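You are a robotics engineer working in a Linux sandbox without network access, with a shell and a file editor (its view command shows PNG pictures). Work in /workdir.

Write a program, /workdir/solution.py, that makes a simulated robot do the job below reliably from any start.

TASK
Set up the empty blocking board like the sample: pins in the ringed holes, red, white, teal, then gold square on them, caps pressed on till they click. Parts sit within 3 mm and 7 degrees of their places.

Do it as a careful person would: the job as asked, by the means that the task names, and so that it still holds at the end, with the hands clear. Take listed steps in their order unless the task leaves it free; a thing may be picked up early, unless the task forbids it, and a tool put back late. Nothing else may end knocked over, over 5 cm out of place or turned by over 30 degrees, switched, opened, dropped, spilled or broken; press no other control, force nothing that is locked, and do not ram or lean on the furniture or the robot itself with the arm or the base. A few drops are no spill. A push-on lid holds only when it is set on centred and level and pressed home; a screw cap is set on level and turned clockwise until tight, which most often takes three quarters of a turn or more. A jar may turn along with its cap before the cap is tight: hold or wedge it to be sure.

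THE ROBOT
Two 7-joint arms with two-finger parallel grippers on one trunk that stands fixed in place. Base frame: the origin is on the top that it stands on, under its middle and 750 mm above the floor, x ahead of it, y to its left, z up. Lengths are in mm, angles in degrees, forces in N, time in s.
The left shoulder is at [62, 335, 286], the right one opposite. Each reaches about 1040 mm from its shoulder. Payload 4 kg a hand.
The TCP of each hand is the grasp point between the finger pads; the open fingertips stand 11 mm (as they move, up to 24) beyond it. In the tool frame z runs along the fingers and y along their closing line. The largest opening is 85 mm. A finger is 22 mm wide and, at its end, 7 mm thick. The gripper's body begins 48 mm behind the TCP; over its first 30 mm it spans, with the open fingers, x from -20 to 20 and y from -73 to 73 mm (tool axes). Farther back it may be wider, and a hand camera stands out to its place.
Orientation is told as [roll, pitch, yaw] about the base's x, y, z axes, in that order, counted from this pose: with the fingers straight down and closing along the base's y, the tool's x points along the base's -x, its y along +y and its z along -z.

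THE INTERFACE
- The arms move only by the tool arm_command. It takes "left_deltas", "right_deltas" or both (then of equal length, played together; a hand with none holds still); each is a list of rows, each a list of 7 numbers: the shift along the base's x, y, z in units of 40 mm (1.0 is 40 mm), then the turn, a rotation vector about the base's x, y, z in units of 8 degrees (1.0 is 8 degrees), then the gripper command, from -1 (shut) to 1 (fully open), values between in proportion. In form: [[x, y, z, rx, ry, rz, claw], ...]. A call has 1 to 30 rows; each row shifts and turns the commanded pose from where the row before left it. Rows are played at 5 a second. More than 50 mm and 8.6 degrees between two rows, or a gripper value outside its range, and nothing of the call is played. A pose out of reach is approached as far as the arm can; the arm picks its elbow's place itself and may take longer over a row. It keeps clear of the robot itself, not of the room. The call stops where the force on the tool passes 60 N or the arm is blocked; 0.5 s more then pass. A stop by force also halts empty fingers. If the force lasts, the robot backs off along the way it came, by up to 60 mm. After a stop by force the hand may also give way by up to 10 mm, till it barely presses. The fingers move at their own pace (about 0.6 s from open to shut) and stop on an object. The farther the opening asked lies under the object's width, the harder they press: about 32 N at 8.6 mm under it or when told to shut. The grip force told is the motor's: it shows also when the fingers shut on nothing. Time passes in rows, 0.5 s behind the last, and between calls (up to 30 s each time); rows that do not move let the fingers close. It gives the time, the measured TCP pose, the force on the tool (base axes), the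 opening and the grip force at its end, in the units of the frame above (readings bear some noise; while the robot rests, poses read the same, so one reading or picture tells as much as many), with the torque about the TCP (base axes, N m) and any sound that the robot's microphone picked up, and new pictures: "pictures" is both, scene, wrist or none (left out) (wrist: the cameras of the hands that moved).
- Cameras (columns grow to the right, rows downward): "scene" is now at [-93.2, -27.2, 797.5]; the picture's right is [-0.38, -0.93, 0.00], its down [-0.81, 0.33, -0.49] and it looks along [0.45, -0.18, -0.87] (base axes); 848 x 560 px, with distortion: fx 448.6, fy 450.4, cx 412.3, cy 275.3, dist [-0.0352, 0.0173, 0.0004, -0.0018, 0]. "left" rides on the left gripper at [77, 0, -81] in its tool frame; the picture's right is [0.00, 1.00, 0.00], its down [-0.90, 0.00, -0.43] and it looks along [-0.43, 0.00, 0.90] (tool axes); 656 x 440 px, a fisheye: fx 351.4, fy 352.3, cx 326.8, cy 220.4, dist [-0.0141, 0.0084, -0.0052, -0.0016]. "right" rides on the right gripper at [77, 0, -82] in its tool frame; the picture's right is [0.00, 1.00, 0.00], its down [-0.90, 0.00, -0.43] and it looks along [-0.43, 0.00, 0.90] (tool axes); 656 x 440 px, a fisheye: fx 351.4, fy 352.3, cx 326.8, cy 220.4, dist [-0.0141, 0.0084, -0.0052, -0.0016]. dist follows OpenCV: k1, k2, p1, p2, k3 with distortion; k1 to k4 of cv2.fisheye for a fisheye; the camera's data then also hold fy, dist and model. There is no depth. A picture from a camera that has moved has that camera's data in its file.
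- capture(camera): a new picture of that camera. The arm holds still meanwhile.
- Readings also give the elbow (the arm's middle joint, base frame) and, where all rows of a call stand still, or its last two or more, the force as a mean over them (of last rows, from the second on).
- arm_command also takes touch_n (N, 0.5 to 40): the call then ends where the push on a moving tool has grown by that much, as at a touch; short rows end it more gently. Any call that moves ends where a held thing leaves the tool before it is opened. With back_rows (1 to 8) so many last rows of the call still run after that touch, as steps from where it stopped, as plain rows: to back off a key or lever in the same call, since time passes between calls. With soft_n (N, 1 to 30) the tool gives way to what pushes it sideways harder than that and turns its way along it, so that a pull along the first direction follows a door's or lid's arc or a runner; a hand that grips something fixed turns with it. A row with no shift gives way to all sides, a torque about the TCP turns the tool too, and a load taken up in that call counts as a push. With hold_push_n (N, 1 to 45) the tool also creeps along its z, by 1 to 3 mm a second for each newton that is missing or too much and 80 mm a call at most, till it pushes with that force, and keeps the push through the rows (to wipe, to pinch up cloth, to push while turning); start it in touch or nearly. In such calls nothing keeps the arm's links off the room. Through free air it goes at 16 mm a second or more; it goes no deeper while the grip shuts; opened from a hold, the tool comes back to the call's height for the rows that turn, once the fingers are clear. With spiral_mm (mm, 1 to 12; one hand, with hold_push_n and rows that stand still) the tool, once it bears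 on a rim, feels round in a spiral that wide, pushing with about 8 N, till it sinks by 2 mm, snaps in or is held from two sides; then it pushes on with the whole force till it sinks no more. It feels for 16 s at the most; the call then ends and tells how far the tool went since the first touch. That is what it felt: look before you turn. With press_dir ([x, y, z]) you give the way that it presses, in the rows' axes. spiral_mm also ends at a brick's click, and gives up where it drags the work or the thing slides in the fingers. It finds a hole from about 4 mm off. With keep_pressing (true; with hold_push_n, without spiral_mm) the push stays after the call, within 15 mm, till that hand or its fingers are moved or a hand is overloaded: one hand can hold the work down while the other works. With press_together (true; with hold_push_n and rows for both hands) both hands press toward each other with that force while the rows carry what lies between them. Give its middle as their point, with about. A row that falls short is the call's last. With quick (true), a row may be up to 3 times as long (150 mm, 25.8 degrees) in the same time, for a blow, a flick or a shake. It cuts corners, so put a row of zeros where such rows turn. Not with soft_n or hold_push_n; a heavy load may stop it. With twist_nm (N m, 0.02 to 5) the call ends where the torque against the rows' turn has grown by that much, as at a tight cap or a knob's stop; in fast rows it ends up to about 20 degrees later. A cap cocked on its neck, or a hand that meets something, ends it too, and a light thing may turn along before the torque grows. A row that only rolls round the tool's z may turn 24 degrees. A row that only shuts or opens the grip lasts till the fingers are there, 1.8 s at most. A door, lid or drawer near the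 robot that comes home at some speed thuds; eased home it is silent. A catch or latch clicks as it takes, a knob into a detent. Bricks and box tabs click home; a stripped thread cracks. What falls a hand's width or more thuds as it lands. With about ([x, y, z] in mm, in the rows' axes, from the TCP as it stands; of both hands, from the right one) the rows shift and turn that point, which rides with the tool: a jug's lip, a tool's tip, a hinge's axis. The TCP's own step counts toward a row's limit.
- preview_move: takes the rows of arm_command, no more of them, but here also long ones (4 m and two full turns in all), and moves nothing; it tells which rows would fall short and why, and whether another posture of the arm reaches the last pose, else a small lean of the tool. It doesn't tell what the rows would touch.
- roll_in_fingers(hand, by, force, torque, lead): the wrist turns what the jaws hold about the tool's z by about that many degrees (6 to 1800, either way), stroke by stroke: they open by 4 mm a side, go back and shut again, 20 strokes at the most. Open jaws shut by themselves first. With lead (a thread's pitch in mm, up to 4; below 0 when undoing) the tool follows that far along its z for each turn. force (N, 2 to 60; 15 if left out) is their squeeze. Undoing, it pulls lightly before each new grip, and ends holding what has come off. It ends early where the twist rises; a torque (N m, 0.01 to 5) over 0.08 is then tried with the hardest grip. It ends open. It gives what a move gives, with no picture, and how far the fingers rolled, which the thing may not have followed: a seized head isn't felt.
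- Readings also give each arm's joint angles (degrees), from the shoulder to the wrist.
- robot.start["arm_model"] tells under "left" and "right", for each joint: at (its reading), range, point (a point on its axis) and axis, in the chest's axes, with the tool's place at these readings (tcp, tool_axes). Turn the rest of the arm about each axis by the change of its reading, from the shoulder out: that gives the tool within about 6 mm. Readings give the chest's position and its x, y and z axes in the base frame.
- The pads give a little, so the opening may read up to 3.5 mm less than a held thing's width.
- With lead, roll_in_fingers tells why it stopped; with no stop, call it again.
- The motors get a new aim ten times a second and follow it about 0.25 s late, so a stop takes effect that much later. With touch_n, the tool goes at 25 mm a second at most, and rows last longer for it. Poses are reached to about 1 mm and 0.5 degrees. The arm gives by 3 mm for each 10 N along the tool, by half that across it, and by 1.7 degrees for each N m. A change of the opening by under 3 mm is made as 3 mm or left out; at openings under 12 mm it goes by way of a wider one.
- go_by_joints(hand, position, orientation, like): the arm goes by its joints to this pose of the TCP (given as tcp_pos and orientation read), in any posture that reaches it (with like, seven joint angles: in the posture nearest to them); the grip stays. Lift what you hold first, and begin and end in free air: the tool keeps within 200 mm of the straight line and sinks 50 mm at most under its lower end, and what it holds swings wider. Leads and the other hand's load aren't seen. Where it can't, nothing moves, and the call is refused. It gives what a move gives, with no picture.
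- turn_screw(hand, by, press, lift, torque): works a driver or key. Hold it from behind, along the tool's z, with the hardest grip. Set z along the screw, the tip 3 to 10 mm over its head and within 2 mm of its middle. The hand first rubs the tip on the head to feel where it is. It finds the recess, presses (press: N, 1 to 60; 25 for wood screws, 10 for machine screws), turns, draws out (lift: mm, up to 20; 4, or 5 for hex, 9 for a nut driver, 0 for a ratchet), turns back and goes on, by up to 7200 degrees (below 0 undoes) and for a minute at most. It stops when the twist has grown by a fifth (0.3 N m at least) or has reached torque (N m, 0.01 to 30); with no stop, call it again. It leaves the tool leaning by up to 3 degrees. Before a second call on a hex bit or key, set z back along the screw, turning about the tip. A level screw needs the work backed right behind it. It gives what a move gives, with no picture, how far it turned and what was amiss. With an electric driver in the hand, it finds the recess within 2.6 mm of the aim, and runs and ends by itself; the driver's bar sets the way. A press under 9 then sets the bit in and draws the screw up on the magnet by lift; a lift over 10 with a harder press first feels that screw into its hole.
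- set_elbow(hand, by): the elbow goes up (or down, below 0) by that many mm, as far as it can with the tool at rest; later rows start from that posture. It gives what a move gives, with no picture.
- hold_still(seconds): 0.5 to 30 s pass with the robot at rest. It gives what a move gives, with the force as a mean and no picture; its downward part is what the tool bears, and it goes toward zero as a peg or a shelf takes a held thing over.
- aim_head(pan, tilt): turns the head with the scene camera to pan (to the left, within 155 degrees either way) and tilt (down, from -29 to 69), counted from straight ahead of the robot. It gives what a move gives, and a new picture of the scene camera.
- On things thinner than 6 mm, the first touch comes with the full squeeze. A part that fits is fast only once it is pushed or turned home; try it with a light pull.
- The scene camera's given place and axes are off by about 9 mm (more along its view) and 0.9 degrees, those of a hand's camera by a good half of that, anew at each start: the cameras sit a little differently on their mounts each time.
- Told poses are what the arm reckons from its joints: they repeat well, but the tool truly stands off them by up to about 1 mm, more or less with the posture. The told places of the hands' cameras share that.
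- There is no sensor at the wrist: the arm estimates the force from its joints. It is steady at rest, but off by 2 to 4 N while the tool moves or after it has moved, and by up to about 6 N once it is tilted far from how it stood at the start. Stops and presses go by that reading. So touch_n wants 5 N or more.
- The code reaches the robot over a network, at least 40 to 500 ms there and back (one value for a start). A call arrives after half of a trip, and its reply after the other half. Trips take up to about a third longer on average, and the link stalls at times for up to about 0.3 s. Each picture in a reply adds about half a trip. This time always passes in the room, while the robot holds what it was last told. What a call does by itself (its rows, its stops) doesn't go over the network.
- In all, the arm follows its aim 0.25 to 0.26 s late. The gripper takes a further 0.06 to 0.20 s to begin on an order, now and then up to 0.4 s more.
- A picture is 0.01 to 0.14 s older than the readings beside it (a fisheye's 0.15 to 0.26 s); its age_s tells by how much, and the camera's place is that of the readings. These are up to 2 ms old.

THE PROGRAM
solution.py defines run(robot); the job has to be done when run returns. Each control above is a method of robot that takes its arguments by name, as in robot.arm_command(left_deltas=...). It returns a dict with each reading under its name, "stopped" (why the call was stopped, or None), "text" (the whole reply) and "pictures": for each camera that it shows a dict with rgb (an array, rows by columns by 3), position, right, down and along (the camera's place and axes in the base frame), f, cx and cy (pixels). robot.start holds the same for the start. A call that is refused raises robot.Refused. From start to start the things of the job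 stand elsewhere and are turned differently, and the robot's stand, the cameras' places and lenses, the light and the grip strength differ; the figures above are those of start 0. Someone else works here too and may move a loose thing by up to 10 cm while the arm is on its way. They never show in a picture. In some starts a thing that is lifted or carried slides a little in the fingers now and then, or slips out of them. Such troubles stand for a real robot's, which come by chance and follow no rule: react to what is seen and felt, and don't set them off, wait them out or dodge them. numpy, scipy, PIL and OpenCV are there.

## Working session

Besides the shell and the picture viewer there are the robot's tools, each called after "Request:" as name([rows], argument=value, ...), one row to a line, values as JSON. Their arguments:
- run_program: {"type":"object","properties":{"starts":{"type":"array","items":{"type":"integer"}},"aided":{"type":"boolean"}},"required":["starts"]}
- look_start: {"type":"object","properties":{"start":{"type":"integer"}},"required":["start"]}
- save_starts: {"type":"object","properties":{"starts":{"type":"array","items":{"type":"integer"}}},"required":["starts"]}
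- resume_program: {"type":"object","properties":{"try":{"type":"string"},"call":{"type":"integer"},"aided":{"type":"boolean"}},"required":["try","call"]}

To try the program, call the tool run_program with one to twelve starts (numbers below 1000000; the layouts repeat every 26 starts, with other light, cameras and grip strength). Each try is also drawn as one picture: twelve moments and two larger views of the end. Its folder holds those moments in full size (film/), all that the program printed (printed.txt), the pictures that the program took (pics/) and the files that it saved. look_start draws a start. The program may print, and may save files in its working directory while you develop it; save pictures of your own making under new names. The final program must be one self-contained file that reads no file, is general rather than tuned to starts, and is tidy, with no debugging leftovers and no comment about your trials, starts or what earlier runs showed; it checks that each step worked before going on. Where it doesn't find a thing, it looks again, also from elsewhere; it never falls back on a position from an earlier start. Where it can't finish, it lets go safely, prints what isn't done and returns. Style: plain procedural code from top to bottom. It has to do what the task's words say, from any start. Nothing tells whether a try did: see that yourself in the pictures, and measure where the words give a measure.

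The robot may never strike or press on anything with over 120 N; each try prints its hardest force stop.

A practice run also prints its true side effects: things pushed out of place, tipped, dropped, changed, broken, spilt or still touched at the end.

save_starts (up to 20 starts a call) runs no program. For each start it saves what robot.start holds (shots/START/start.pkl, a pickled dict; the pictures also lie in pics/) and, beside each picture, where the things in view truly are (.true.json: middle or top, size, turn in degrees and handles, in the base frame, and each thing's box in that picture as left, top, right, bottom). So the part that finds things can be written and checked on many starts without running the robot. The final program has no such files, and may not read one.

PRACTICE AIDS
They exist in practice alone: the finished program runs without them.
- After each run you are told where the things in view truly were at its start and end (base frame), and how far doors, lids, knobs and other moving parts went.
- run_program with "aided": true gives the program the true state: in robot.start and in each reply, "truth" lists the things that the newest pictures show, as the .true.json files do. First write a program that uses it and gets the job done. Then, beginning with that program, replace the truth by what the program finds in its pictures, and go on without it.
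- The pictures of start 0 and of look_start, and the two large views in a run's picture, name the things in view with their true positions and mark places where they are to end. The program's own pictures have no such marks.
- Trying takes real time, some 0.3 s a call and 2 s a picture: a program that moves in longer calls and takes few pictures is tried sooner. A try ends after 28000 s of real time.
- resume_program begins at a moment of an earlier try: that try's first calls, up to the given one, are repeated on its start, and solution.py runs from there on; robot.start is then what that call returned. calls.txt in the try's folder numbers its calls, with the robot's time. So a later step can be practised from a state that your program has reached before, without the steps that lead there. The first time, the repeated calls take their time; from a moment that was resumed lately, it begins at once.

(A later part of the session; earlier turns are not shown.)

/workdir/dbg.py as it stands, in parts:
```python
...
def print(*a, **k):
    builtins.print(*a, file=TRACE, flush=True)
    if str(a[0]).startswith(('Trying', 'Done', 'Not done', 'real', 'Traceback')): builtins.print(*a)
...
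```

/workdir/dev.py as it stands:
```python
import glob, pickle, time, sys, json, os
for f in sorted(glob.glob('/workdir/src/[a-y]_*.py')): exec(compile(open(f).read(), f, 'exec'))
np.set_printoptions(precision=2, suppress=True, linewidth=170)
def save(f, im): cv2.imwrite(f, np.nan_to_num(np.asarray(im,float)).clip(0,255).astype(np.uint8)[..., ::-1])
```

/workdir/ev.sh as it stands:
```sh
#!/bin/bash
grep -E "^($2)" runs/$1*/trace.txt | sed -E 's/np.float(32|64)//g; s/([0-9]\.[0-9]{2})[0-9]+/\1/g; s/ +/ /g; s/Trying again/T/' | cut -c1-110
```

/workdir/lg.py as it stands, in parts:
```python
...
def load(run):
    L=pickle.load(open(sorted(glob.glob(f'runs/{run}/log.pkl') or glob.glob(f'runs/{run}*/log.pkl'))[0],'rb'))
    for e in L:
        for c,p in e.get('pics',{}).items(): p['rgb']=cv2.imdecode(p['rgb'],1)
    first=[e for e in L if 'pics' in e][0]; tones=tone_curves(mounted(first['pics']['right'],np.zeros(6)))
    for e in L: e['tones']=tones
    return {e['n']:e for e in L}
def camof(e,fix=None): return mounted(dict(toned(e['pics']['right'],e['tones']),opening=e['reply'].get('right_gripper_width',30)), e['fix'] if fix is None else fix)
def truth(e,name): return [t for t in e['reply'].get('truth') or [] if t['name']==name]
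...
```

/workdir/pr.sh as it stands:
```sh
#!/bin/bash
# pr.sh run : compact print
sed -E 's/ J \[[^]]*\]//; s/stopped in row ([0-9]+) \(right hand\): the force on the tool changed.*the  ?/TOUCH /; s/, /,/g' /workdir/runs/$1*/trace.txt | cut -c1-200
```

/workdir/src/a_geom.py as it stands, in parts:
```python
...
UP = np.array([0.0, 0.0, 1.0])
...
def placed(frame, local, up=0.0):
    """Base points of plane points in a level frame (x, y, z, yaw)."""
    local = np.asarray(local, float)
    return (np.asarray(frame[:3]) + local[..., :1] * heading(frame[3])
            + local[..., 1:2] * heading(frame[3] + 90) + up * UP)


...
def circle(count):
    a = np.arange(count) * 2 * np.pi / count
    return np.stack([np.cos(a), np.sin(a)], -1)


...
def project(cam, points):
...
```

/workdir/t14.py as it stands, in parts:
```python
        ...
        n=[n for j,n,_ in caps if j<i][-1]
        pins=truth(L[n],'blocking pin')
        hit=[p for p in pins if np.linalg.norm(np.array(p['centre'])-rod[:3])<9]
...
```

View /tmp/a.png

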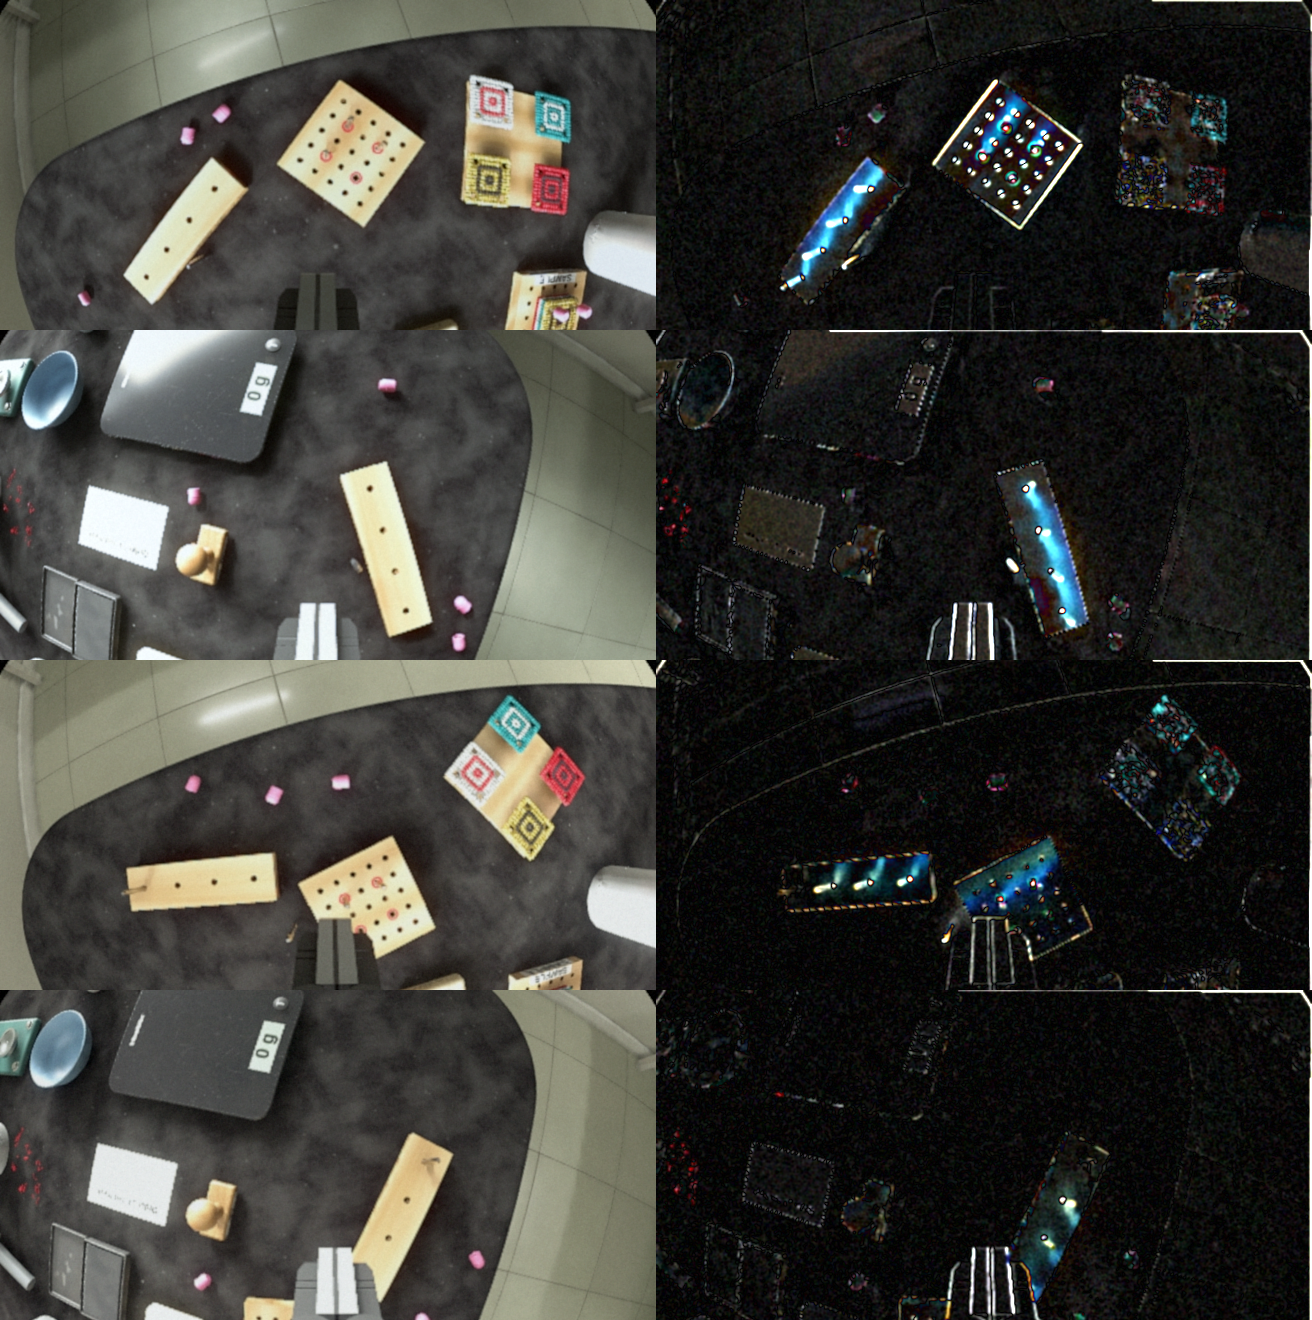

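```bash
cd /workdir && for s in 515 524 525 526; do echo == $s; ./pr.sh 027_start$s | awk '/^rod/{r=$0} /take_lying_pin\/feel|take_standing_pin\/grip|close_in/{if(r)print r; r=""; print} /Trying|^thread|in hand|^end|^depth/{print}' | sed -E 's/([0-9]\.[0-9]{2})[0-9]+/\1/g; s/ +/ /g; s/ t [0-9.]+//; s/ F \[.*\] w/ w/' | tail -$([ $s = 526 ] && echo 60 || echo 22) | head -$([ $s = 526 ] && echo 26 || echo 14) | cut -c1-110; done; grep -E "capture sight" runs/027_start526/trace.txt | head -5
```

```text
== 515
 #308 take_from_rack/take_standing_pin/grip [599.1,7.9,70.3] [0.3,0.1,149.1] w 0.0 25.2 
rod [ 248.6 -221.23 3. 0.83 0.56 0. ] 0.99 0.00
 #327 take_lying_pin/feel/push [250.7,-218.3,40.8] [0.2,-19.7,-145.7] w 26.0 0.0 TOUCH 
 #328 take_lying_pin/feel/push [250.8,-218.3,40.7] [0.1,-19.7,-145.7] w 26.0 0.1 TOUCH 
Trying again: the fingers did not get round the pin.
 #336 close_in/feel/push [598.5,8.9,69.1] [-0.2,0.0,149.2] w 29.9 0.1 
 #337 take_from_rack/take_standing_pin/grip [598.4,8.8,69.9] [-0.2,0.0,149.2] w 0.0 24.9 
rod [ 250.5 -217.94 3. 0.81 0.59 0. ] 0.81 0.00
 #356 take_lying_pin/feel/push [252.5,-216.1,40.1] [-0.4,15.1,36.0] w 26.0 0.2 TOUCH 
 #357 take_lying_pin/feel/push [252.7,-215.8,40.0] [-0.3,15.0,36.0] w 26.0 0.0 TOUCH 
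Trying again: the fingers did not get round the pin.
 #366 close_in/feel/push [599.5,8.3,69.7] [0.1,-0.2,149.6] w 29.9 0.0 
 #367 take_from_rack/take_standing_pin/grip [599.4,8.3,70.0] [0.0,-0.2,149.6] w 0.0 24.9 
rod [ 251.51 -216.42 3. 0.81 0.58 0. ] 0.81 0.00
== 524
 #362 close_in/feel/push [616.2,-70.0,69.3] [0.0,0.0,120.6] w 29.9 0.2 
 #363 take_from_rack/take_standing_pin/grip [616.9,-70.2,70.7] [0.0,0.0,120.6] w 0.0 25.5 
rod [ 232.39 -274.53 18.36 -0.36 0.86 -0.36] 0.69 0.13
 #392 take_lying_pin/feel/push [225.5,-256.4,47.1] [-0.1,40.0,112.5] w 26.0 0.1 TOUCH 
 #393 take_lying_pin/feel/push [225.3,-256.3,47.1] [-0.1,40.0,112.5] w 26.0 0.0 TOUCH 
Trying again: the fingers did not get round the pin.
 #401 close_in/feel/push [616.3,-69.5,69.6] [0.0,0.0,120.4] w 29.9 0.2 
 #402 take_from_rack/take_standing_pin/grip [616.5,-69.5,70.4] [0.0,0.0,120.4] w 0.0 25.3 
Trying again: no way was found to reach the place.
rod [ 211.18 -265.84 10.46 0.56 0.71 0.41] 0.71 0.02
 #445 close_in/feel/push [616.0,-70.5,69.6] [-0.1,0.3,120.4] w 29.9 0.1 
 #446 take_from_rack/take_standing_pin/grip [616.1,-70.5,69.8] [-0.1,0.3,120.4] w 0.0 25.1 
rod [ 230.41 -271.53 16.94 -0.3 0.88 -0.36] 0.70 0.12
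 #465 take_lying_pin/feel/push [228.8,-265.5,47.7] [0.1,34.9,108.4] w 26.0 0.3 TOUCH 
== 525
 #320 take_lying_pin/feel/push [300.0,-115.8,46.5] [-0.2,5.1,0.0] w 26.0 0.0 TOUCH 
Trying again: the fingers did not get round the pin.
 #329 close_in/feel/push [494.0,-103.3,69.8] [-0.2,-0.1,112.6] w 29.9 0.1 
 #330 take_from_rack/take_standing_pin/grip [494.1,-103.2,70.1] [-0.2,-0.1,112.6] w 0.0 25.5 
rod [ 288.18 -115.89 3. 1. 0. 0. ] 0.62 0.01
 #467 take_lying_pin/feel/push [291.4,-115.1,26.3] [0.0,-20.0,-179.7] w 26.0 0.0 TOUCH 
 #468 take_lying_pin/feel/push [291.6,-115.0,26.3] [0.0,-20.0,-179.7] w 26.0 0.2 TOUCH 
Trying again: the pin is not in the hand.
 #481 close_in/feel/push [494.2,-103.2,69.6] [-0.1,-0.1,112.6] w 29.9 0.1 
 #482 take_from_rack/take_standing_pin/grip [493.9,-103.4,70.5] [-0.1,-0.1,112.6] w 0.0 25.1 
rod [ 294.57 -113.35 3. 1. 0.09 0. ] 0.66 0.01
 #622 take_lying_pin/feel/push [309.3,-111.9,48.4] [0.4,19.7,5.5] w 26.0 0.0 TOUCH 
 #623 take_lying_pin/feel/push [309.5,-111.8,48.3] [0.4,19.7,5.5] w 26.0 0.0 TOUCH 
Trying again: the fingers did not get round the pin.
== 526
in hand [-43.33 0.89 44.47] [-0.09 0. -0.09]
thread [0. 0.] True 0.14 
in hand [-43.42 0.89 44.38] [-0.09 0. -0.09]
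thread [0. 0.] True -0.09 
in hand [-43.51 0.89 44.29] [-0.09 0.13 -0.09]
thread [0. 0.] True 0.39 
in hand [-43.6 1.01 44.2 ] [-0.18 0.12 -0.18]
thread [0. 0.] True 0.40 
Trying again: the pin did not go into its hole.
 #338 close_in/feel/push [490.1,-18.4,69.8] [0.0,0.0,122.5] w 29.9 0.1 
 #339 take_from_rack/take_standing_pin/grip [490.1,-18.3,70.0] [0.0,0.0,122.5] w 0.0 35.4 
rod [491.31 -36.21 24. -0.56 0.83 0. ] 0.74 0.02
 #358 take_lying_pin/feel/push [495.2,-41.2,44.0] [0.1,4.8,-55.8] w 26.0 0.2 
end 0.31 27.25 1.0 [1. 1.]
end 0.12 27.0 1.0 [1.03 1.05]
end 0.39 27.5 1.0 [0.84 0.88]
end 0.13 30.5 1.0 [1.27 0.26]
end 0.44 27.25 1.0 [0.97 1. ]
 #399 close_in/feel/push [507.3,-59.5,39.9] [0.1,-45.0,122.6] w 26.0 0.1 
in hand [-32.66 -0. 56.4 ] [-2.04 0.52 -2.02]
in hand [-35.02 0.52 54.7 ] [-1.68 0.51 -1.68]
thread [0. 0.] True 0.31 
in hand [-36.7 1.03 53.03] [-1.59 0.38 -1.59]
thread [0. 0.] True 0.58 
in hand [-38.29 1.41 51.43] [-1.59 -0.38 -1.59]
thread [0. 0.] True 0.35 
  #161 capture sight_pin/view_board/look
  #168 capture sight_pin/view_board/look
  #176 capture sight_pin/view_board/look
  #184 capture sight_pin/view_board/look
  #192 capture sight_pin/view_board/look
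```

```bash
cd /workdir && cat > /tmp/t.py <<'E'
from lg import *
ims=[]
for run,cnt in [('027_start526',4),('027_start526',-1),('027_start522',4),('027_start512',2),('027_start515',2)]:
    L=load(run)
    ns=[n for n,e in L.items() if 'pics' in e and e['state']['held']=='pin' and 'view_board' in e['who'] and abs(e['axes'][2,2])<0.8]
    if cnt<0: ns=[n for n in ns if n>399]; cnt=4
    for n in ns[:cnt]:
        e=L[n]; cam=camof(e); foot=e['at']+e['axes']@L[n+1]['state']['point']
        t=[p for p in truth(e,'blocking pin') if p['centre'][2]>80]
        print(run,n,foot+32*UP,[(p['centre'],p['tilt'],p['yaw']) for p in t])
        im=cv2.resize(cam['rgb'][245:335,290:366],None,fx=3,fy=3,interpolation=cv2.INTER_CUBIC)
        for q in project(cam,placed([*foot,0],3*circle(12),0)): cv2.circle(im,tuple(int(v) for v in (q-[290,245]+.5)*3),1,(255,0,0),-1)
        cv2.putText(im,run[-3:]+':'+str(n),(2,12),0,0.45,(255,0,0),1); ims.append(im)
while len(ims)%4: ims.append(ims[0]*0)
save('/tmp/a.png',np.vstack([np.hstack(ims[i:i+4]) for i in range(0,len(ims),4)]))
E
python3 /tmp/t.py; for s in 522 512 515; do ./ev.sh 027_start$s 'in hand|thread' | grep -A1 "hand .-3" | tr '\n' '|'; echo; done
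```

```text
027_start526 161 [ 395.87 -203.42  119.01] [([397.0, -206.0, 119.0], 1, 59.0)]
027_start526 168 [ 396.89 -203.02  117.85] [([400.0, -208.0, 117.0], 1, 58.0)]
027_start526 176 [ 397.28 -203.8   118.53] [([401.0, -211.0, 118.0], 1, 59.0)]
027_start526 184 [ 397.61 -204.11  118.13] [([402.0, -213.0, 117.0], 1, 59.0)]
027_start526 404 [ 396.64 -203.21  117.87] [([398.0, -206.0, 117.0], 1, 59.0)]
027_start526 411 [ 397.8  -203.41  118.05] [([400.0, -208.0, 117.0], 1, 59.0)]
027_start526 419 [ 397.67 -204.11  117.48] [([401.0, -211.0, 117.0], 1, 59.0)]
027_start526 427 [ 398.3  -204.24  117.66] [([403.0, -213.0, 117.0], 1, 59.0)]
027_start522 121 [ 475.69 -202.52  118.39] [([476.0, -204.0, 118.0], 2, -174.0)]
027_start522 128 [ 475.62 -203.06  117.51] [([477.0, -205.0, 118.0], 3, -174.0)]
027_start522 248 [ 475.5  -204.91  118.09] [([476.0, -205.0, 119.0], 1, 32.0)]
027_start522 255 [ 476.71 -204.6   118.19] [([477.0, -205.0, 118.0], 1, 32.0)]
027_start512 160 [ 400.18 -194.5   118.5 ] [([400.0, -194.0, 118.0], 0, -97.0)]
027_start512 167 [ 400.23 -193.2   117.82] [([401.0, -194.0, 118.0], 1, -97.0)]
027_start515 182 [ 339.89 -163.35  117.87] [([340.0, -163.0, 116.0], 0, -158.0)]
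027_start515 189 [ 340.56 -162.55  118.6 ] [([341.0, -163.0, 118.0], 1, -158.0)]
in hand [-30.73 -0. 56.35] [-1.33 -0.14 -1.32]|in hand [-32.19 -0.14 55.16] [-1.42 0.12 -1.41]|thread [0. 0.] False -7.52 |--|in hand [-32.17 -0. 56.6 ] [-0.27 -0.37 -0.27]|in hand [-31.8 -0.37 55.71] [-0.09 0.25 -0.09]|thread [0. 0.] False -7.80 |
in hand [-31.78 0. 55.98] [-0.09 0. -0.09]|in hand [-32.15 0. 56.17] [-1.42 0.76 -1.41]|thread [0. 0.] False -7.94 |
in hand [-32.23 -0. 56.39] [-0.44 0.12 -0.44]|in hand [-33.43 0.13 56.7 ] [0.09 0. 0.09]|thread [0. 0.] False -8.07 |
```

View /tmp/a.png

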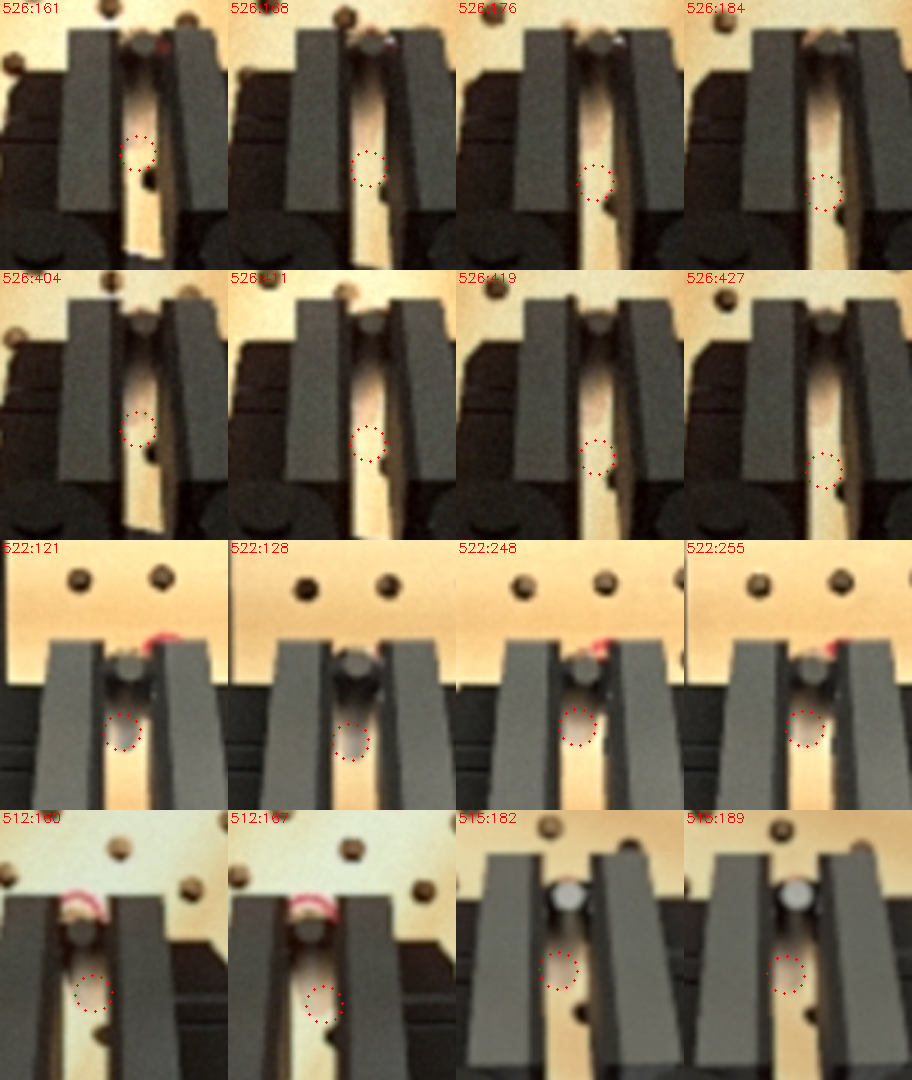

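```bash
cd /workdir; ls; wc -l src/*; cat mk.sh; mkdir -p old/src_v7; cp src/* old/src_v7/; cat src/a_geom.py src/f_rod.py
```

```text
cam0.py
capd.py
cape.py
caps.pkl
capv.py
crop.py
dbg.py
dev.py
e1.py
e10.py
e11.py
e2.py
e3.py
e4.py
e5.py
e6.py
e7.py
e8.py
e9.py
ed.py
ends.pkl
ends2.pkl
ends3.pkl
ev.sh
evv.py
full.py
inhand.py
lg.py
lib0.py
mk.sh
mkcaps.py
mont.py
moved.py
newcap.py
old
p1.py
pics
pinh.py
pr.sh
q1.py
rods.pkl
runs
shots
show.py
solution.py
src
start0
stats.py
summ.py
t1.py
t10.py
t11.py
t12.py
t13.py
t14.py
t15.py
t2.py
t3.py
t4.py
t5.py
t6.py
t7.py
t8.py
t9.py
tcap.py
tcap2.py
texp.py
tflip.py
tflip2.py
theld.py
tik.py
trace.txt
trod.py
tsq.py
tsq2.py
  182 src/a_geom.py
  101 src/b_board.py
   83 src/c_rack.py
  116 src/d_square.py
   83 src/e_cap.py
   95 src/f_rod.py
  343 src/m_motion.py
  176 src/n_look.py
   56 src/o_room.py
  259 src/p_pins.py
  132 src/q_squares.py
  236 src/r_caps.py
   91 src/s_run.py
 1953 total
#!/bin/bash
# mk.sh exp.py : library + debug helpers + experiment
cat /workdir/src/[a-y]_*.py /workdir/dbg.py "$1" > /workdir/solution.py
"""Set up the blocking board: four pins, four granny squares, four caps."""
from itertools import islice

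import cv2
import numpy as np
from scipy import ndimage
from scipy.optimize import least_squares
from scipy.spatial.transform import Rotation

# Sizes of the parts, in mm.
BOARD_TOP, BOARD_HALF, PITCH, HOLE_R = 22.0, 55.0, 19.0, 3.2
GRID = np.array([(i, j) for i in range(-2, 3) for j in range(-2, 3)]) * PITCH
CORNERS = np.array([(1, 1), (-1, 1), (-1, -1), (1, -1)]) * PITCH

DOWN = np.diag([-1.0, 1.0, -1.0])
UP = np.array([0.0, 0.0, 1.0])
TABLE_GREY = np.array([55.0, 51.0, 49.0])
S = {}


# ---------------------------------------------------------------- geometry

def turn(vector):
    """Rotation matrix of a rotation vector in degrees."""
    return Rotation.from_rotvec(np.radians(vector)).as_matrix()


def turn_between(start, end):
    return np.degrees(Rotation.from_matrix(end @ start.T).as_rotvec())


def tool_axes(attitude):
    """Tool axes of (roll, pitch, yaw); a positive pitch raises the camera, a negative one lowers it."""
    return Rotation.from_euler('xyz', attitude, degrees=True).as_matrix() @ DOWN


def heading(yaw):
    return np.array([np.cos(np.radians(yaw)), np.sin(np.radians(yaw)), 0.0])


def bearing(vector):
    return np.degrees(np.arctan2(vector[1], vector[0]))


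def wrap(angle, period=360.0):
    return (angle + period / 2) % period - period / 2


def apart(a, b):
    return np.linalg.norm(np.asarray(a)[..., :2] - np.asarray(b)[..., :2], axis=-1)


def unit(vector):
    return vector / np.linalg.norm(vector, axis=-1, keepdims=True)


def placed(frame, local, up=0.0):
    """Base points of plane points in a level frame (x, y, z, yaw)."""
    local = np.asarray(local, float)
    return (np.asarray(frame[:3]) + local[..., :1] * heading(frame[3])
            + local[..., 1:2] * heading(frame[3] + 90) + up * UP)


def mesh(half_u, half_v, step):
    u, v = np.meshgrid(np.arange(-half_u, half_u + 1e-6, step), np.arange(-half_v, half_v + 1e-6, step))
    return np.stack([u, v], -1)


def circle(count):
    a = np.arange(count) * 2 * np.pi / count
    return np.stack([np.cos(a), np.sin(a)], -1)


# ----------------------------------------------------------------- cameras

def mounted(picture, fix):
    """The picture's camera, with the error of its mount (shift, turn) taken out."""
    axes = np.array([picture['right'], picture['down'], picture['along']], float)
    u, _, vt = np.linalg.svd(axes)
    axes = u @ vt
    return dict(picture, eye=picture['position'] + fix[:3] @ axes, axes=turn(fix[3:]) @ axes, told=picture)


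def project(cam, points):
    q = (points - cam['eye']) @ cam['axes'].T
    k = cam['dist']
    if cam['model'] == 'fisheye':
        r = np.hypot(q[..., 0], q[..., 1]) + 1e-9
        t = np.minimum(np.arctan2(r, q[..., 2]), 1.45)
        t2 = t * t
        s = t * (1 + t2 * (k[0] + t2 * (k[1] + t2 * (k[2] + t2 * k[3])))) / r
        x, y = q[..., 0] * s, q[..., 1] * s
    else:
        depth = np.maximum(q[..., 2], 1.0)
        a, b = q[..., 0] / depth, q[..., 1] / depth
        r2 = np.minimum(a * a + b * b, 2.0)
        s = 1 + r2 * (k[0] + r2 * (k[1] + r2 * k[4]))
        x = a * s + 2 * k[2] * a * b + k[3] * (r2 + 2 * a * a)
        y = b * s + k[2] * (r2 + 2 * b * b) + 2 * k[3] * a * b
    return np.stack([cam['f'] * x + cam['cx'], cam['fy'] * y + cam['cy']], -1)


def rays(cam, pixels):
    """Unit directions, in the base frame, of pixels."""
    pixels = np.asarray(pixels, float)
    matrix = np.array([[cam['f'], 0, cam['cx']], [0, cam['fy'], cam['cy']], [0, 0, 1.0]])
    undo = cv2.fisheye.undistortPoints if cam['model'] == 'fisheye' else cv2.undistortPoints
    flat = undo(pixels.reshape(-1, 1, 2), matrix, np.asarray(cam['dist'], float)).reshape(-1, 2)
    return unit(np.c_[flat, np.ones(len(flat))] @ cam['axes']).reshape(pixels.shape[:-1] + (3,))


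def on_level(cam, pixels, z):
    d = rays(cam, pixels)
    return cam['eye'] + d * ((z - cam['eye'][2]) / np.minimum(d[..., 2:], -1e-3))


def in_line(cam, point, z):
    """Where the line of sight to a point passes height z."""
    return cam['eye'] + (point[:3] - cam['eye']) * (z - cam['eye'][2]) / (point[2] - cam['eye'][2])


def sample(image, pixels):
    """Image values at pixel positions; NaN outside the picture."""
    flat = pixels.reshape(-1, 2).astype(np.float32)
    count = len(flat)
    flat = np.vstack([flat, np.zeros((-count % 512, 2), np.float32)]).reshape(-1, 512, 2)
    values = cv2.remap(np.asarray(image, np.float32), flat, None, cv2.INTER_LINEAR,
                       borderMode=cv2.BORDER_CONSTANT, borderValue=(np.nan,) * 4)
    return values.reshape((-1,) + image.shape[2:])[:count].reshape(pixels.shape[:-1] + image.shape[2:])


def colours_at(cam, points):
    return sample(cam['rgb'], project(cam, points))


def hidden_by_hand(cam, pixels):
    """Whether the fingers may cover these pixels of the hand camera."""
    spread = 1.2 * pixels[..., 1] + 2 * cam['opening'] - 260
    return (pixels[..., 1] > 235) & (np.abs(pixels[..., 0] - cam['cx']) < spread + 25)


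def tone_curves(cam):
    """Curves for the three colours that give the table, as this picture shows it, one fixed grey."""
    pixels = project(cam, placed([430, -150, 0, 0], mesh(180, 250, 6)))
    rgb = sample(cam['rgb'], pixels)
    rgb = rgb[np.isfinite(rgb[..., 0]) & ((cam['model'] != 'fisheye') | (pixels[..., 1] < 235))]
    low, high = np.percentile(rgb.sum(1), [10, 40])
    table = rgb[(rgb.sum(1) >= low) & (rgb.sum(1) <= high)].mean(0)
    gains = TABLE_GREY / table * table[1] / TABLE_GREY[1]
    gamma = np.log(TABLE_GREY[1] / 255) / np.log(table[1] / 255)
    levels = np.stack([np.interp(np.arange(256), [0, 170, 255], [0, min(170 * gain, 240), 255]) for gain in gains], -1)
    return np.round(255 * (levels / 255) ** gamma).astype(np.uint8)[None]


def toned(picture, curves):
    return dict(picture, rgb=cv2.LUT(np.ascontiguousarray(picture['rgb'], np.uint8), curves))


def disc_mean(image, outer, inner=-1.0):
    n = int(np.ceil(outer))
    r = np.linalg.norm(mesh(n, n, 1), axis=-1)
    kernel = ((r <= outer) & (r > inner)).astype(np.float32)
    return cv2.filter2D(image, -1, kernel / kernel.sum())


def peaks(score, least, apart):
    """Rows and columns of the local maxima above a level, the highest first."""
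    top = (score >= ndimage.maximum_filter(score, apart)) & (score > least)
    rows, cols = np.nonzero(top)
    order = np.argsort(-score[rows, cols])
    return rows[order], cols[order]


def steepest(profiles, offsets):
    """Where along each profile (last axis) the value rises fastest, and how fast per mm."""
    slope = np.nan_to_num(np.gradient(profiles, offsets, axis=-1))
    slope = np.maximum(ndimage.gaussian_filter1d(slope, 1.0, axis=-1), 0)
    best = slope.max(-1)
    near = np.abs(np.arange(len(offsets)) - slope.argmax(-1)[..., None]) <= 5
    weight = np.maximum(slope - 0.5 * best[..., None], 0) * near + 1e-9
    whole = np.isfinite(profiles).all(-1)
    return (weight * offsets).sum(-1) / weight.sum(-1), best * whole


# -------------------------------------------------------------- a loose pin

FLOORS = (0.0, (RACK_TOP + BOARD_TOP) / 2)
ROD_ALONG = np.arange(-44.0, 45.0, 4.0)
ROD_ACROSS = np.array([-6, -5, -2, -1, 0, 1, 2, 5, 6])
ROD_WEIGHTS = np.select([np.abs(ROD_ALONG) < 30, np.abs(ROD_ALONG) > 34], [1 / 15, -0.4 / 6])


def rod_contrast(profiles):
    """For rows of colour profiles across a rod: how much their core stands out from both flanks without a break."""
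    left, right = profiles[..., :2, :].mean(-2), profiles[..., -2:, :].mean(-2)
    off = [np.linalg.norm(profiles[..., 2:-2, :] - flank[..., None, :], axis=-1) for flank in (left, right)]
    stands_out = np.minimum(*off).mean(-1) - 0.25 * np.linalg.norm(left - right, axis=-1)
    return ndimage.grey_opening(np.tanh(np.maximum(np.nan_to_num(stands_out), 0) / 35), (1, 3))


def rod_score(cam, rods):
    """How well a picture shows each of these pins (middle, axis), up to 1."""
    sides = np.cross(rods[:, 3:], unit(rods[:, :3] - cam['eye']))
    points = (rods[:, None, None, :3] + ROD_ALONG[:, None, None] * rods[:, None, None, 3:]
              + ROD_ACROSS[:, None] * unit(sides)[:, None, None])
    pixels = project(cam, points)
    contrast = rod_contrast(sample(cam['rgb'], pixels)) * ~hidden_by_hand(cam, pixels[:, :, 4])
    return contrast @ ROD_WEIGHTS * np.minimum(np.linalg.norm(sides, axis=1) / 0.5, 1)


def joint_score(cams, rods):
    return np.exp(np.mean([np.log(np.maximum(rod_score(cam, rods), 0.1)) for cam in cams], axis=0))


def rod_guesses(cam, near, reach):
    """The pin-like streaks (middle, axis) that a picture shows within reach of a place, taken to lie level."""
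    found = []
    for yaw in range(0, 180, 5):
        spots = placed([near[0], near[1], 10.0, yaw], mesh(reach + 44, reach + 6, 1.0)[:, ::4])
        pixels = project(cam, spots)
        rgb = np.where(hidden_by_hand(cam, pixels)[..., None], np.nan, sample(cam['rgb'], pixels))
        contrast = rod_contrast(np.stack([np.roll(rgb, -k, axis=0) for k in ROD_ACROSS], -2))
        score = ndimage.correlate1d(contrast, ROD_WEIGHTS, axis=1) * (apart(spots, near) < reach)
        found += [(score[r, c], np.r_[spots[r, c], heading(yaw)]) for r, c in zip(*peaks(score, 0.45, 9))]
    return np.reshape([rod for _, rod in sorted(found, key=lambda guess: -guess[0])], (-1, 6))


def best_rod(cams, rods, freedom):
    """The pin that fits the pictures best, found by jittering the best of some, and that fit."""
    chance = np.random.default_rng(0)
    for spread in (2.0, 1.4, 1.0, 0.7, 0.5, 0.3, 0.2):
        scores = joint_score(cams, rods)
        best = rods[np.argsort(-scores)[:10]]
        rods = np.resize(best, (300, 6)) + spread * chance.normal(size=(300, 6)) * freedom
        rods[:, 3:] = unit(rods[:, 3:])
        rods[:, :3] += 2 * spread * chance.normal(size=(300, 1)) * rods[:, 3:] * freedom[:3]
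    return best[0], scores.max()


def streak_rods(eye, middle, axis, heights, slopes):
    """Pins at some heights and slopes that would make a level streak as seen from an eye."""
    sight = unit(middle - eye)
    toward = unit(sight - axis * (sight @ axis))
    z, slope, shift = [a.reshape(-1, 1) for a in np.meshgrid(heights, np.radians(slopes), np.arange(-16, 17, 8))]
    return np.c_[eye + (middle + shift * axis - eye) * (z - eye[2]) / (middle[2] - eye[2]),
                 np.cos(slope) * axis + np.sin(slope) * toward]


def fit_rod(cams, *streak):
    """The lying or leaning pin that makes a streak, and how well it fits the pictures."""
    fits = [best_rod(cams, streak_rods(*streak, [floor + PIN_R], [0]), [1, 1, 0, 0.03, 0.03, 0]) for floor in FLOORS]
    rods = streak_rods(*streak, np.arange(5, 60, 2.5), np.arange(-78, 79, 6))
    low = rods[:, 2] - 0.5 * PIN_LENGTH * np.abs(rods[:, 5])
    fits.append(best_rod(cams, rods[np.abs(low - PIN_R) < 6], [1, 1, 1, 0.03, 0.03, 0.03]))
    return max(fits, key=lambda fit: fit[1] - 0.07 * (fit[0][5] != 0))


def pin_end(cam, start, way, side):
    """How far from a start a held pin ends, and how blunt it is there (up to 1); None unless that shows against wood."""
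    along, across = np.meshgrid(np.arange(3, 46, 0.25), np.arange(-2.5, 2.6, 0.25))
    ends = start + along[..., None] * way + across[..., None] * side
    behind = colours_at(cam, np.array([ends[0] - 4 * side, ends[-1] + 4 * side]))
    if not is_wood(behind).any():
        return None
    wood = np.median(behind[is_wood(behind)], axis=0)

    def covered(backs, half_width):
        spots = np.array([[(-back, sign * half_width) for back in backs] for sign in (-1, 1)]) @ [way, side]
        change = np.linalg.norm(colours_at(cam, ends[:, :, None, None] + spots) - wood, axis=-1)
        return np.tanh(np.nan_to_num(change) / 80).mean(-1)
    flanks = covered((6, 7.5, 9), 2.4)
    outline = np.maximum(flanks - covered((6, 7.5, 9), 3.6), 0).prod(-1) ** 0.5
    score = np.maximum(covered([0.7], 0.4) - covered([-0.7], 0.4), 0).mean(-1) * outline
    at = np.unravel_index(score.argmax(), score.shape)
    shoulders = covered((1.5, 2.0, 2.5), 2.4)[at] / (flanks[at] + 1e-6)
    print('end', score[at], along[at], across[at], shoulders)
    return (along[at] - 0.7, (shoulders.mean() + shoulders.min()) / 2) if score[at] > 0.25 else None
```

```bash
cd /workdir; cat src/p_pins.py
```

```text
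# ------------------------------------------------------------ setting pins

PIN_OPEN, PIN_HANG = 26.0, 66.0    # the opening round a lying pin; how far the foot of an upright one lies under the TCP
RACK_EDGES = (((-76, -25), -90), ((-90, 0), 180), ((-76, 25), 90))    # at the end that is emptied first; ways out


def slant_attitude():
    """The attitude over the board in which a thing hangs upright that was taken slantwise as it lay."""
    return stance(azimuth(S['board']) + 100, 45)


def take_standing_pin(foot, yaw):
    """Take an upright pin by its top; False if there is none."""
    set_opening(30)
    pose = foot + PIN_HANG * UP, stance(yaw)
    travel(*raised(pose, 28))
    close_in(pose, 'pin')
    grip(0)
    if S['width'] < 2:
        rise()
        return False
    take('pin', 0, foot, UP, stance(S['rack'][3] % 180 + 90))
    S['upright'] = True
    move(pose[0] + 24 * UP, pace=8)
    return True


def take_from_rack():
    set_opening(30)
    find_rack()
    foot = np.r_[placed(S['rack'], SLOTS[4 - len(S['open'])])[:2], PIN_IN_RACK]
    return take_standing_pin(foot, S['rack'][3] % 180 + 90)


def seen_before(rod):
    """How well the best three of the first pictures show a pin there."""
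    return np.sort([rod_score(cam, rod[None])[0] for cam in S['first views']])[-3:].mean()


def slant_views(target, yaws):
    cams = [look_at(target + 28 * heading(yaw), yaw, 0.0) for yaw in yaws]
    S['views'] += cams
    return cams


def standing_near(place):
    """Pins (middle, axis) that may stand near a place, each with its fit."""
    cams = slant_views(np.r_[place[:2], 40], azimuth(place) + np.array([90, 180, 270]))
    fits = []
    for floor in FLOORS:
        spots = placed([place[0], place[1], floor + PIN_LENGTH / 2, 0], mesh(45, 45, 1.5))
        rods = np.concatenate([spots, np.broadcast_to(UP, spots.shape)], -1)
        score = joint_score(cams, rods.reshape(-1, 6)).reshape(spots.shape[:2])
        fits += [best_rod(cams, rod[None], [1, 1, 0, 0.02, 0.02, 0]) for rod in rods[peaks(score, 0.3, 9)][:4]]
    return sorted(fits, key=lambda fit: -fit[1])


def pin_fits(place):
    """What may be a pin that was lost at a place: its middle and axis, and how well it fits the pictures."""
    examined = []
    for count, (cam, spot) in enumerate(lookouts()):
        streaks, fresh = rod_guesses(cam, spot, 260), []
        for old in S['before'][count:count + 1] if len(streaks) else ():
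            streaks = streaks[rod_score(old, streaks) < 0.45 * rod_score(cam, streaks)]
        for streak in streaks:
            if all(apart(streak, other) > 25 for other in examined + fresh):
                fresh.append(streak)
        for streak in sorted(fresh, key=lambda streak: apart(streak, place))[:3]:
            examined.append(streak)
            cams = slant_views(streak[:3], bearing(streak[3:]) + np.array([90, 270])) + [cam]
            rod, quality = fit_rod(cams, cam['eye'], streak[:3], streak[3:])
            # With no earlier picture from the same pose to compare, a streak has to be plainer.
            yield rod, quality - 0.3 * (count >= len(S['before']))
        if count == 0:
            yield from standing_near(place)


def loose_pins(place):
    for rod, quality in pin_fits(place):
        print('rod', rod, quality, seen_before(rod))
        in_its_place = abs(rod[5]) > 0.85 and apart(rod, standing_pins()).min() < 12
        if quality - seen_before(rod) > (0.55 if rod[5] else 0.4) and not in_its_place:
            yield rod


def pin_pose(middle, attitude, depth):
    return holding_at(middle, attitude, hold_point(attitude, 2 * PIN_R, PIN_OPEN, depth))


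def take_lying_pin(middle, axis):
    """Take a lying or leaning pin crosswise, with the fingertips just off what it lies on."""
    plans = []
    for yaw in bearing(axis) + np.array([0, 180]):
        for pitch in range(-45, 46, 5):
            lean = abs(axis @ tool_axes(stance(yaw, pitch))[:, 2])
            for along in (0, 6, 12) if lean < 0.35 else ():
                pose = pin_pose(middle + along * axis * np.sign(axis @ heading(yaw)), stance(yaw, pitch), PIN_R)
                plans.append((15 * lean + along / 8, [pose, raised(pose, 60)]))
    pose, _ = roomiest(plans)
    set_opening(PIN_OPEN)
    travel(*raised(pose, 25))
    if feel(pose[0] - 5 * UP, 6, 3):
        if S['at'][2] > pose[0][2] + 4:
            S['failed'].append(pose)
            raise Missed('the fingers did not get round the pin')
        forget_aim()
        move(S['at'] + UP, rest=1)
    take('pin', 0, middle, axis)
    S['upright'] = False
    move(S['aim'][0] + 20 * UP, pace=7)


def take_loose_pin():
    set_opening(0)
    for rod in loose_pins(S['rack'] if S['lost'] is None else S['lost']):
        middle, axis = rod[:3], rod[3:] * (1 if rod[5] >= 0 else -1)
        if axis[2] < 0.85:
            return take_lying_pin(middle, axis)
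        # The pads set a leaning pin upright as they shut in the way of its lean.
        foot = middle + 0.3 * PIN_LENGTH * axis - 0.8 * PIN_LENGTH * UP
        yaws = bearing(axis) + np.arange(90, 450, 30 if axis[2] > 0.995 else 180)
        (_, attitude), = roomiest([(0.0, [(foot + PIN_HANG * UP, stance(yaw))]) for yaw in yaws])
        if take_standing_pin(foot, attitude[2]):
            return
        set_opening(0)
    raise Missed('the pin was not found')


def measure_held_pin():
    """Look at the end of the pin that is held crosswise, against the rack, and note its middle and the way to its tip."""
    way = S['axis'] * np.sign(S['axis'][0])
    start = S['point'] + way * (13 - S['point'][0]) / way[0]
    camera = (look()['eye'] - S['at']) @ S['axes']
    seen = []
    for spot in ((-45, 11), (-45, -11), (0, 11), (0, -11), (45, 11), (45, -11)):
        plans = []
        for yaw in S['rack'][3] + np.array([0, 180]):
            attitude = stance(yaw, 20)
            eye, end = np.array([camera, start + 20 * way]) @ tool_axes(attitude).T
            reach = (clear_height() + eye[2] - RACK_TOP) / (eye[2] - end[2])
            plans.append((0.0, [(placed(S['rack'], spot) - eye + reach * (eye - end), attitude)]))
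        travel(*best_plan(plans)[0])
        end = pin_end(look(), S['at'] + S['axes'] @ start, S['axes'] @ way, S['axes'][:, 1])
        seen += [] if end is None else [end]
        if len(seen) == 3:
            break
    if not seen:
        raise Missed('the end of the pin does not show')
    length, bluntness = np.median(seen, axis=0)
    S.update(point=start + (length - PIN_LENGTH / 2) * way, axis=way if bluntness < 0.61 else -way)


def stand_pin_up():
    """Get the pin that is held crosswise to hang tip up: it is laid with its tip over the rack's edge and taken there."""
    find_rack()
    measure_held_pin()
    pitch, plans = np.degrees(np.arctan(S['axis'][2] / S['axis'][0])), []
    for spot, way in RACK_EDGES:
        edge, way = placed(S['rack'], spot, PIN_R), S['rack'][3] + way
        lay = holding_at(edge - 12 * heading(way), stance(way + 180 * (S['axis'][0] > 0), pitch), S['point'])
        plans.append((0.0, [pin_pose(edge + 9 * heading(way), stance(way + 180, -45), 7.5), lay]))
    pick, lay = roomiest(plans)
    travel(*raised(lay, 20))
    feel(lay[0] - 8 * UP, 6, 2.5)
    if S['at'][2] > lay[0][2] + 12:
        raise Missed('the pin did not get down to the rack')
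    middle, out = np.r_[(S['at'] + S['axes'] @ S['point'])[:2], RACK_TOP + PIN_R], -heading(pick[1][2])
    release(14)
    S['lost'] = middle
    move(S['aim'][0] + 25 * UP, pace=9)
    set_opening(PIN_OPEN)
    travel(*raised(pick, 22))
    close_in(pick, 'pin')
    take('pin', 0, middle - PIN_LENGTH / 2 * out, out, slant_attitude())
    S['upright'] = True
    move(pick[0] + 20 * UP, pace=7)


def touch_board(attitude, corner):
    """Find by touch, on the flat of the board beside a corner's hole, how far the held pin hangs down.

    A pin that has slid far is taken anew while it stands there."""
    place, _ = holding_at(placed(S['board'], 1.5 * CORNERS[corner]), attitude, S['point'])
    path([(place + (PIN_TOP + 16 - BOARD_TOP) * UP, attitude), (place + 24 * UP, attitude)], rest=1)
    if not feel(place - 22 * UP, 6, 4):
        raise Missed('the pin did not touch the board')
    S['point'] = S['point'] + (place[2] - S['at'][2]) * UP @ S['axes']
    slid = S['point'][2] - PIN_HANG
    if not attitude[1] and slid > 7:
        grip(14)
        move(S['aim'][0] - slid * UP, pace=6, rest=1)
        S['point'][2] -= slid
        grip(0)
        S['lost'] = S['at']
        raise Missed('the pin had slid in the fingers')
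    move(S['aim'][0] + 13 * UP, pace=13)


def pin_stands(corner):
    """Whether the shut fingertips meet the top of a pin that is down in a corner's hole."""
    set_opening(0)
    top = pin_tops()[corner] + tip_reach(0) * UP
    travel(top + 22 * UP, stance(S['aim'][1][2]), rest=2)
    met = feel(top - 6 * UP, 6, 4)
    print('top', met, S['at'][2] - top[2])
    met = met and abs(S['at'][2] - top[2]) < 4
    rise()
    return met


def pin_view(attitude):
    """The pose from which the camera sees the board past a held pin, with plain wood behind the pin's foot."""
    back = heading(attitude[2])
    spot = S['board'][:3] + 58 * back
    if attitude[1]:
        spot = max(placed(S['board'], 1.5 * CORNERS), key=lambda cell: cell @ back) + 10 * back
    return holding_at(np.r_[spot[:2], PIN_TOP + 16], attitude, S['point'])


def sight_pin(attitude):
    """Look past the held pin at the board; where its foot shows, note how it has swung in the fingers."""
    cam = view_board(lambda: pin_view(attitude))
    foot = pin_foot(cam, S['at'] + S['axes'] @ S['point'], -heading(attitude[2]))
    print('in hand', S['point'], None if foot is None else (foot - S['at']) @ S['axes'] - S['point'])
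    if foot is not None:
        S['point'] = (foot - S['at']) @ S['axes']


def set_pin():
    if not still_held() and not take_from_rack():
        take_loose_pin()
    if not S['upright']:
        stand_pin_up()
    attitude = S['over']
    sight_pin(attitude)
    corner = min(S['open'], key=lambda k: pin_tops()[k] @ heading(attitude[2]))
    touch_board(attitude, corner)
    # Each touch may swing the pin in the fingers, so it is sighted anew before each try.
    for offset in np.vstack([np.zeros((2, 2)), 1.1 * circle(4)]):
        sight_pin(attitude)
        mouth = placed(S['board'], CORNERS[corner] + offset)
        move(*holding_at(np.r_[mouth[:2], PIN_TOP + 16], attitude, S['point']))
        if thread(mouth, attitude, 8):
            break
    else:
        raise Missed('the pin did not go into its hole')
    met = feel(S['aim'][0] - 14 * UP, 6, 2.5)
    left = (S['at'] + S['axes'] @ S['point'])[2] - PIN_FOOT
    print('depth', left)
    if not met or not -4 < left < 7:
        raise Missed('the pin did not go to the bottom of its hole')
    release(20)
    rise()
    if (attitude[1] or abs(left) > 2) and not pin_stands(corner):
        S['lost'] = mouth
        raise Missed('the pin does not stand in its hole')
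    S['open'].remove(corner)
```

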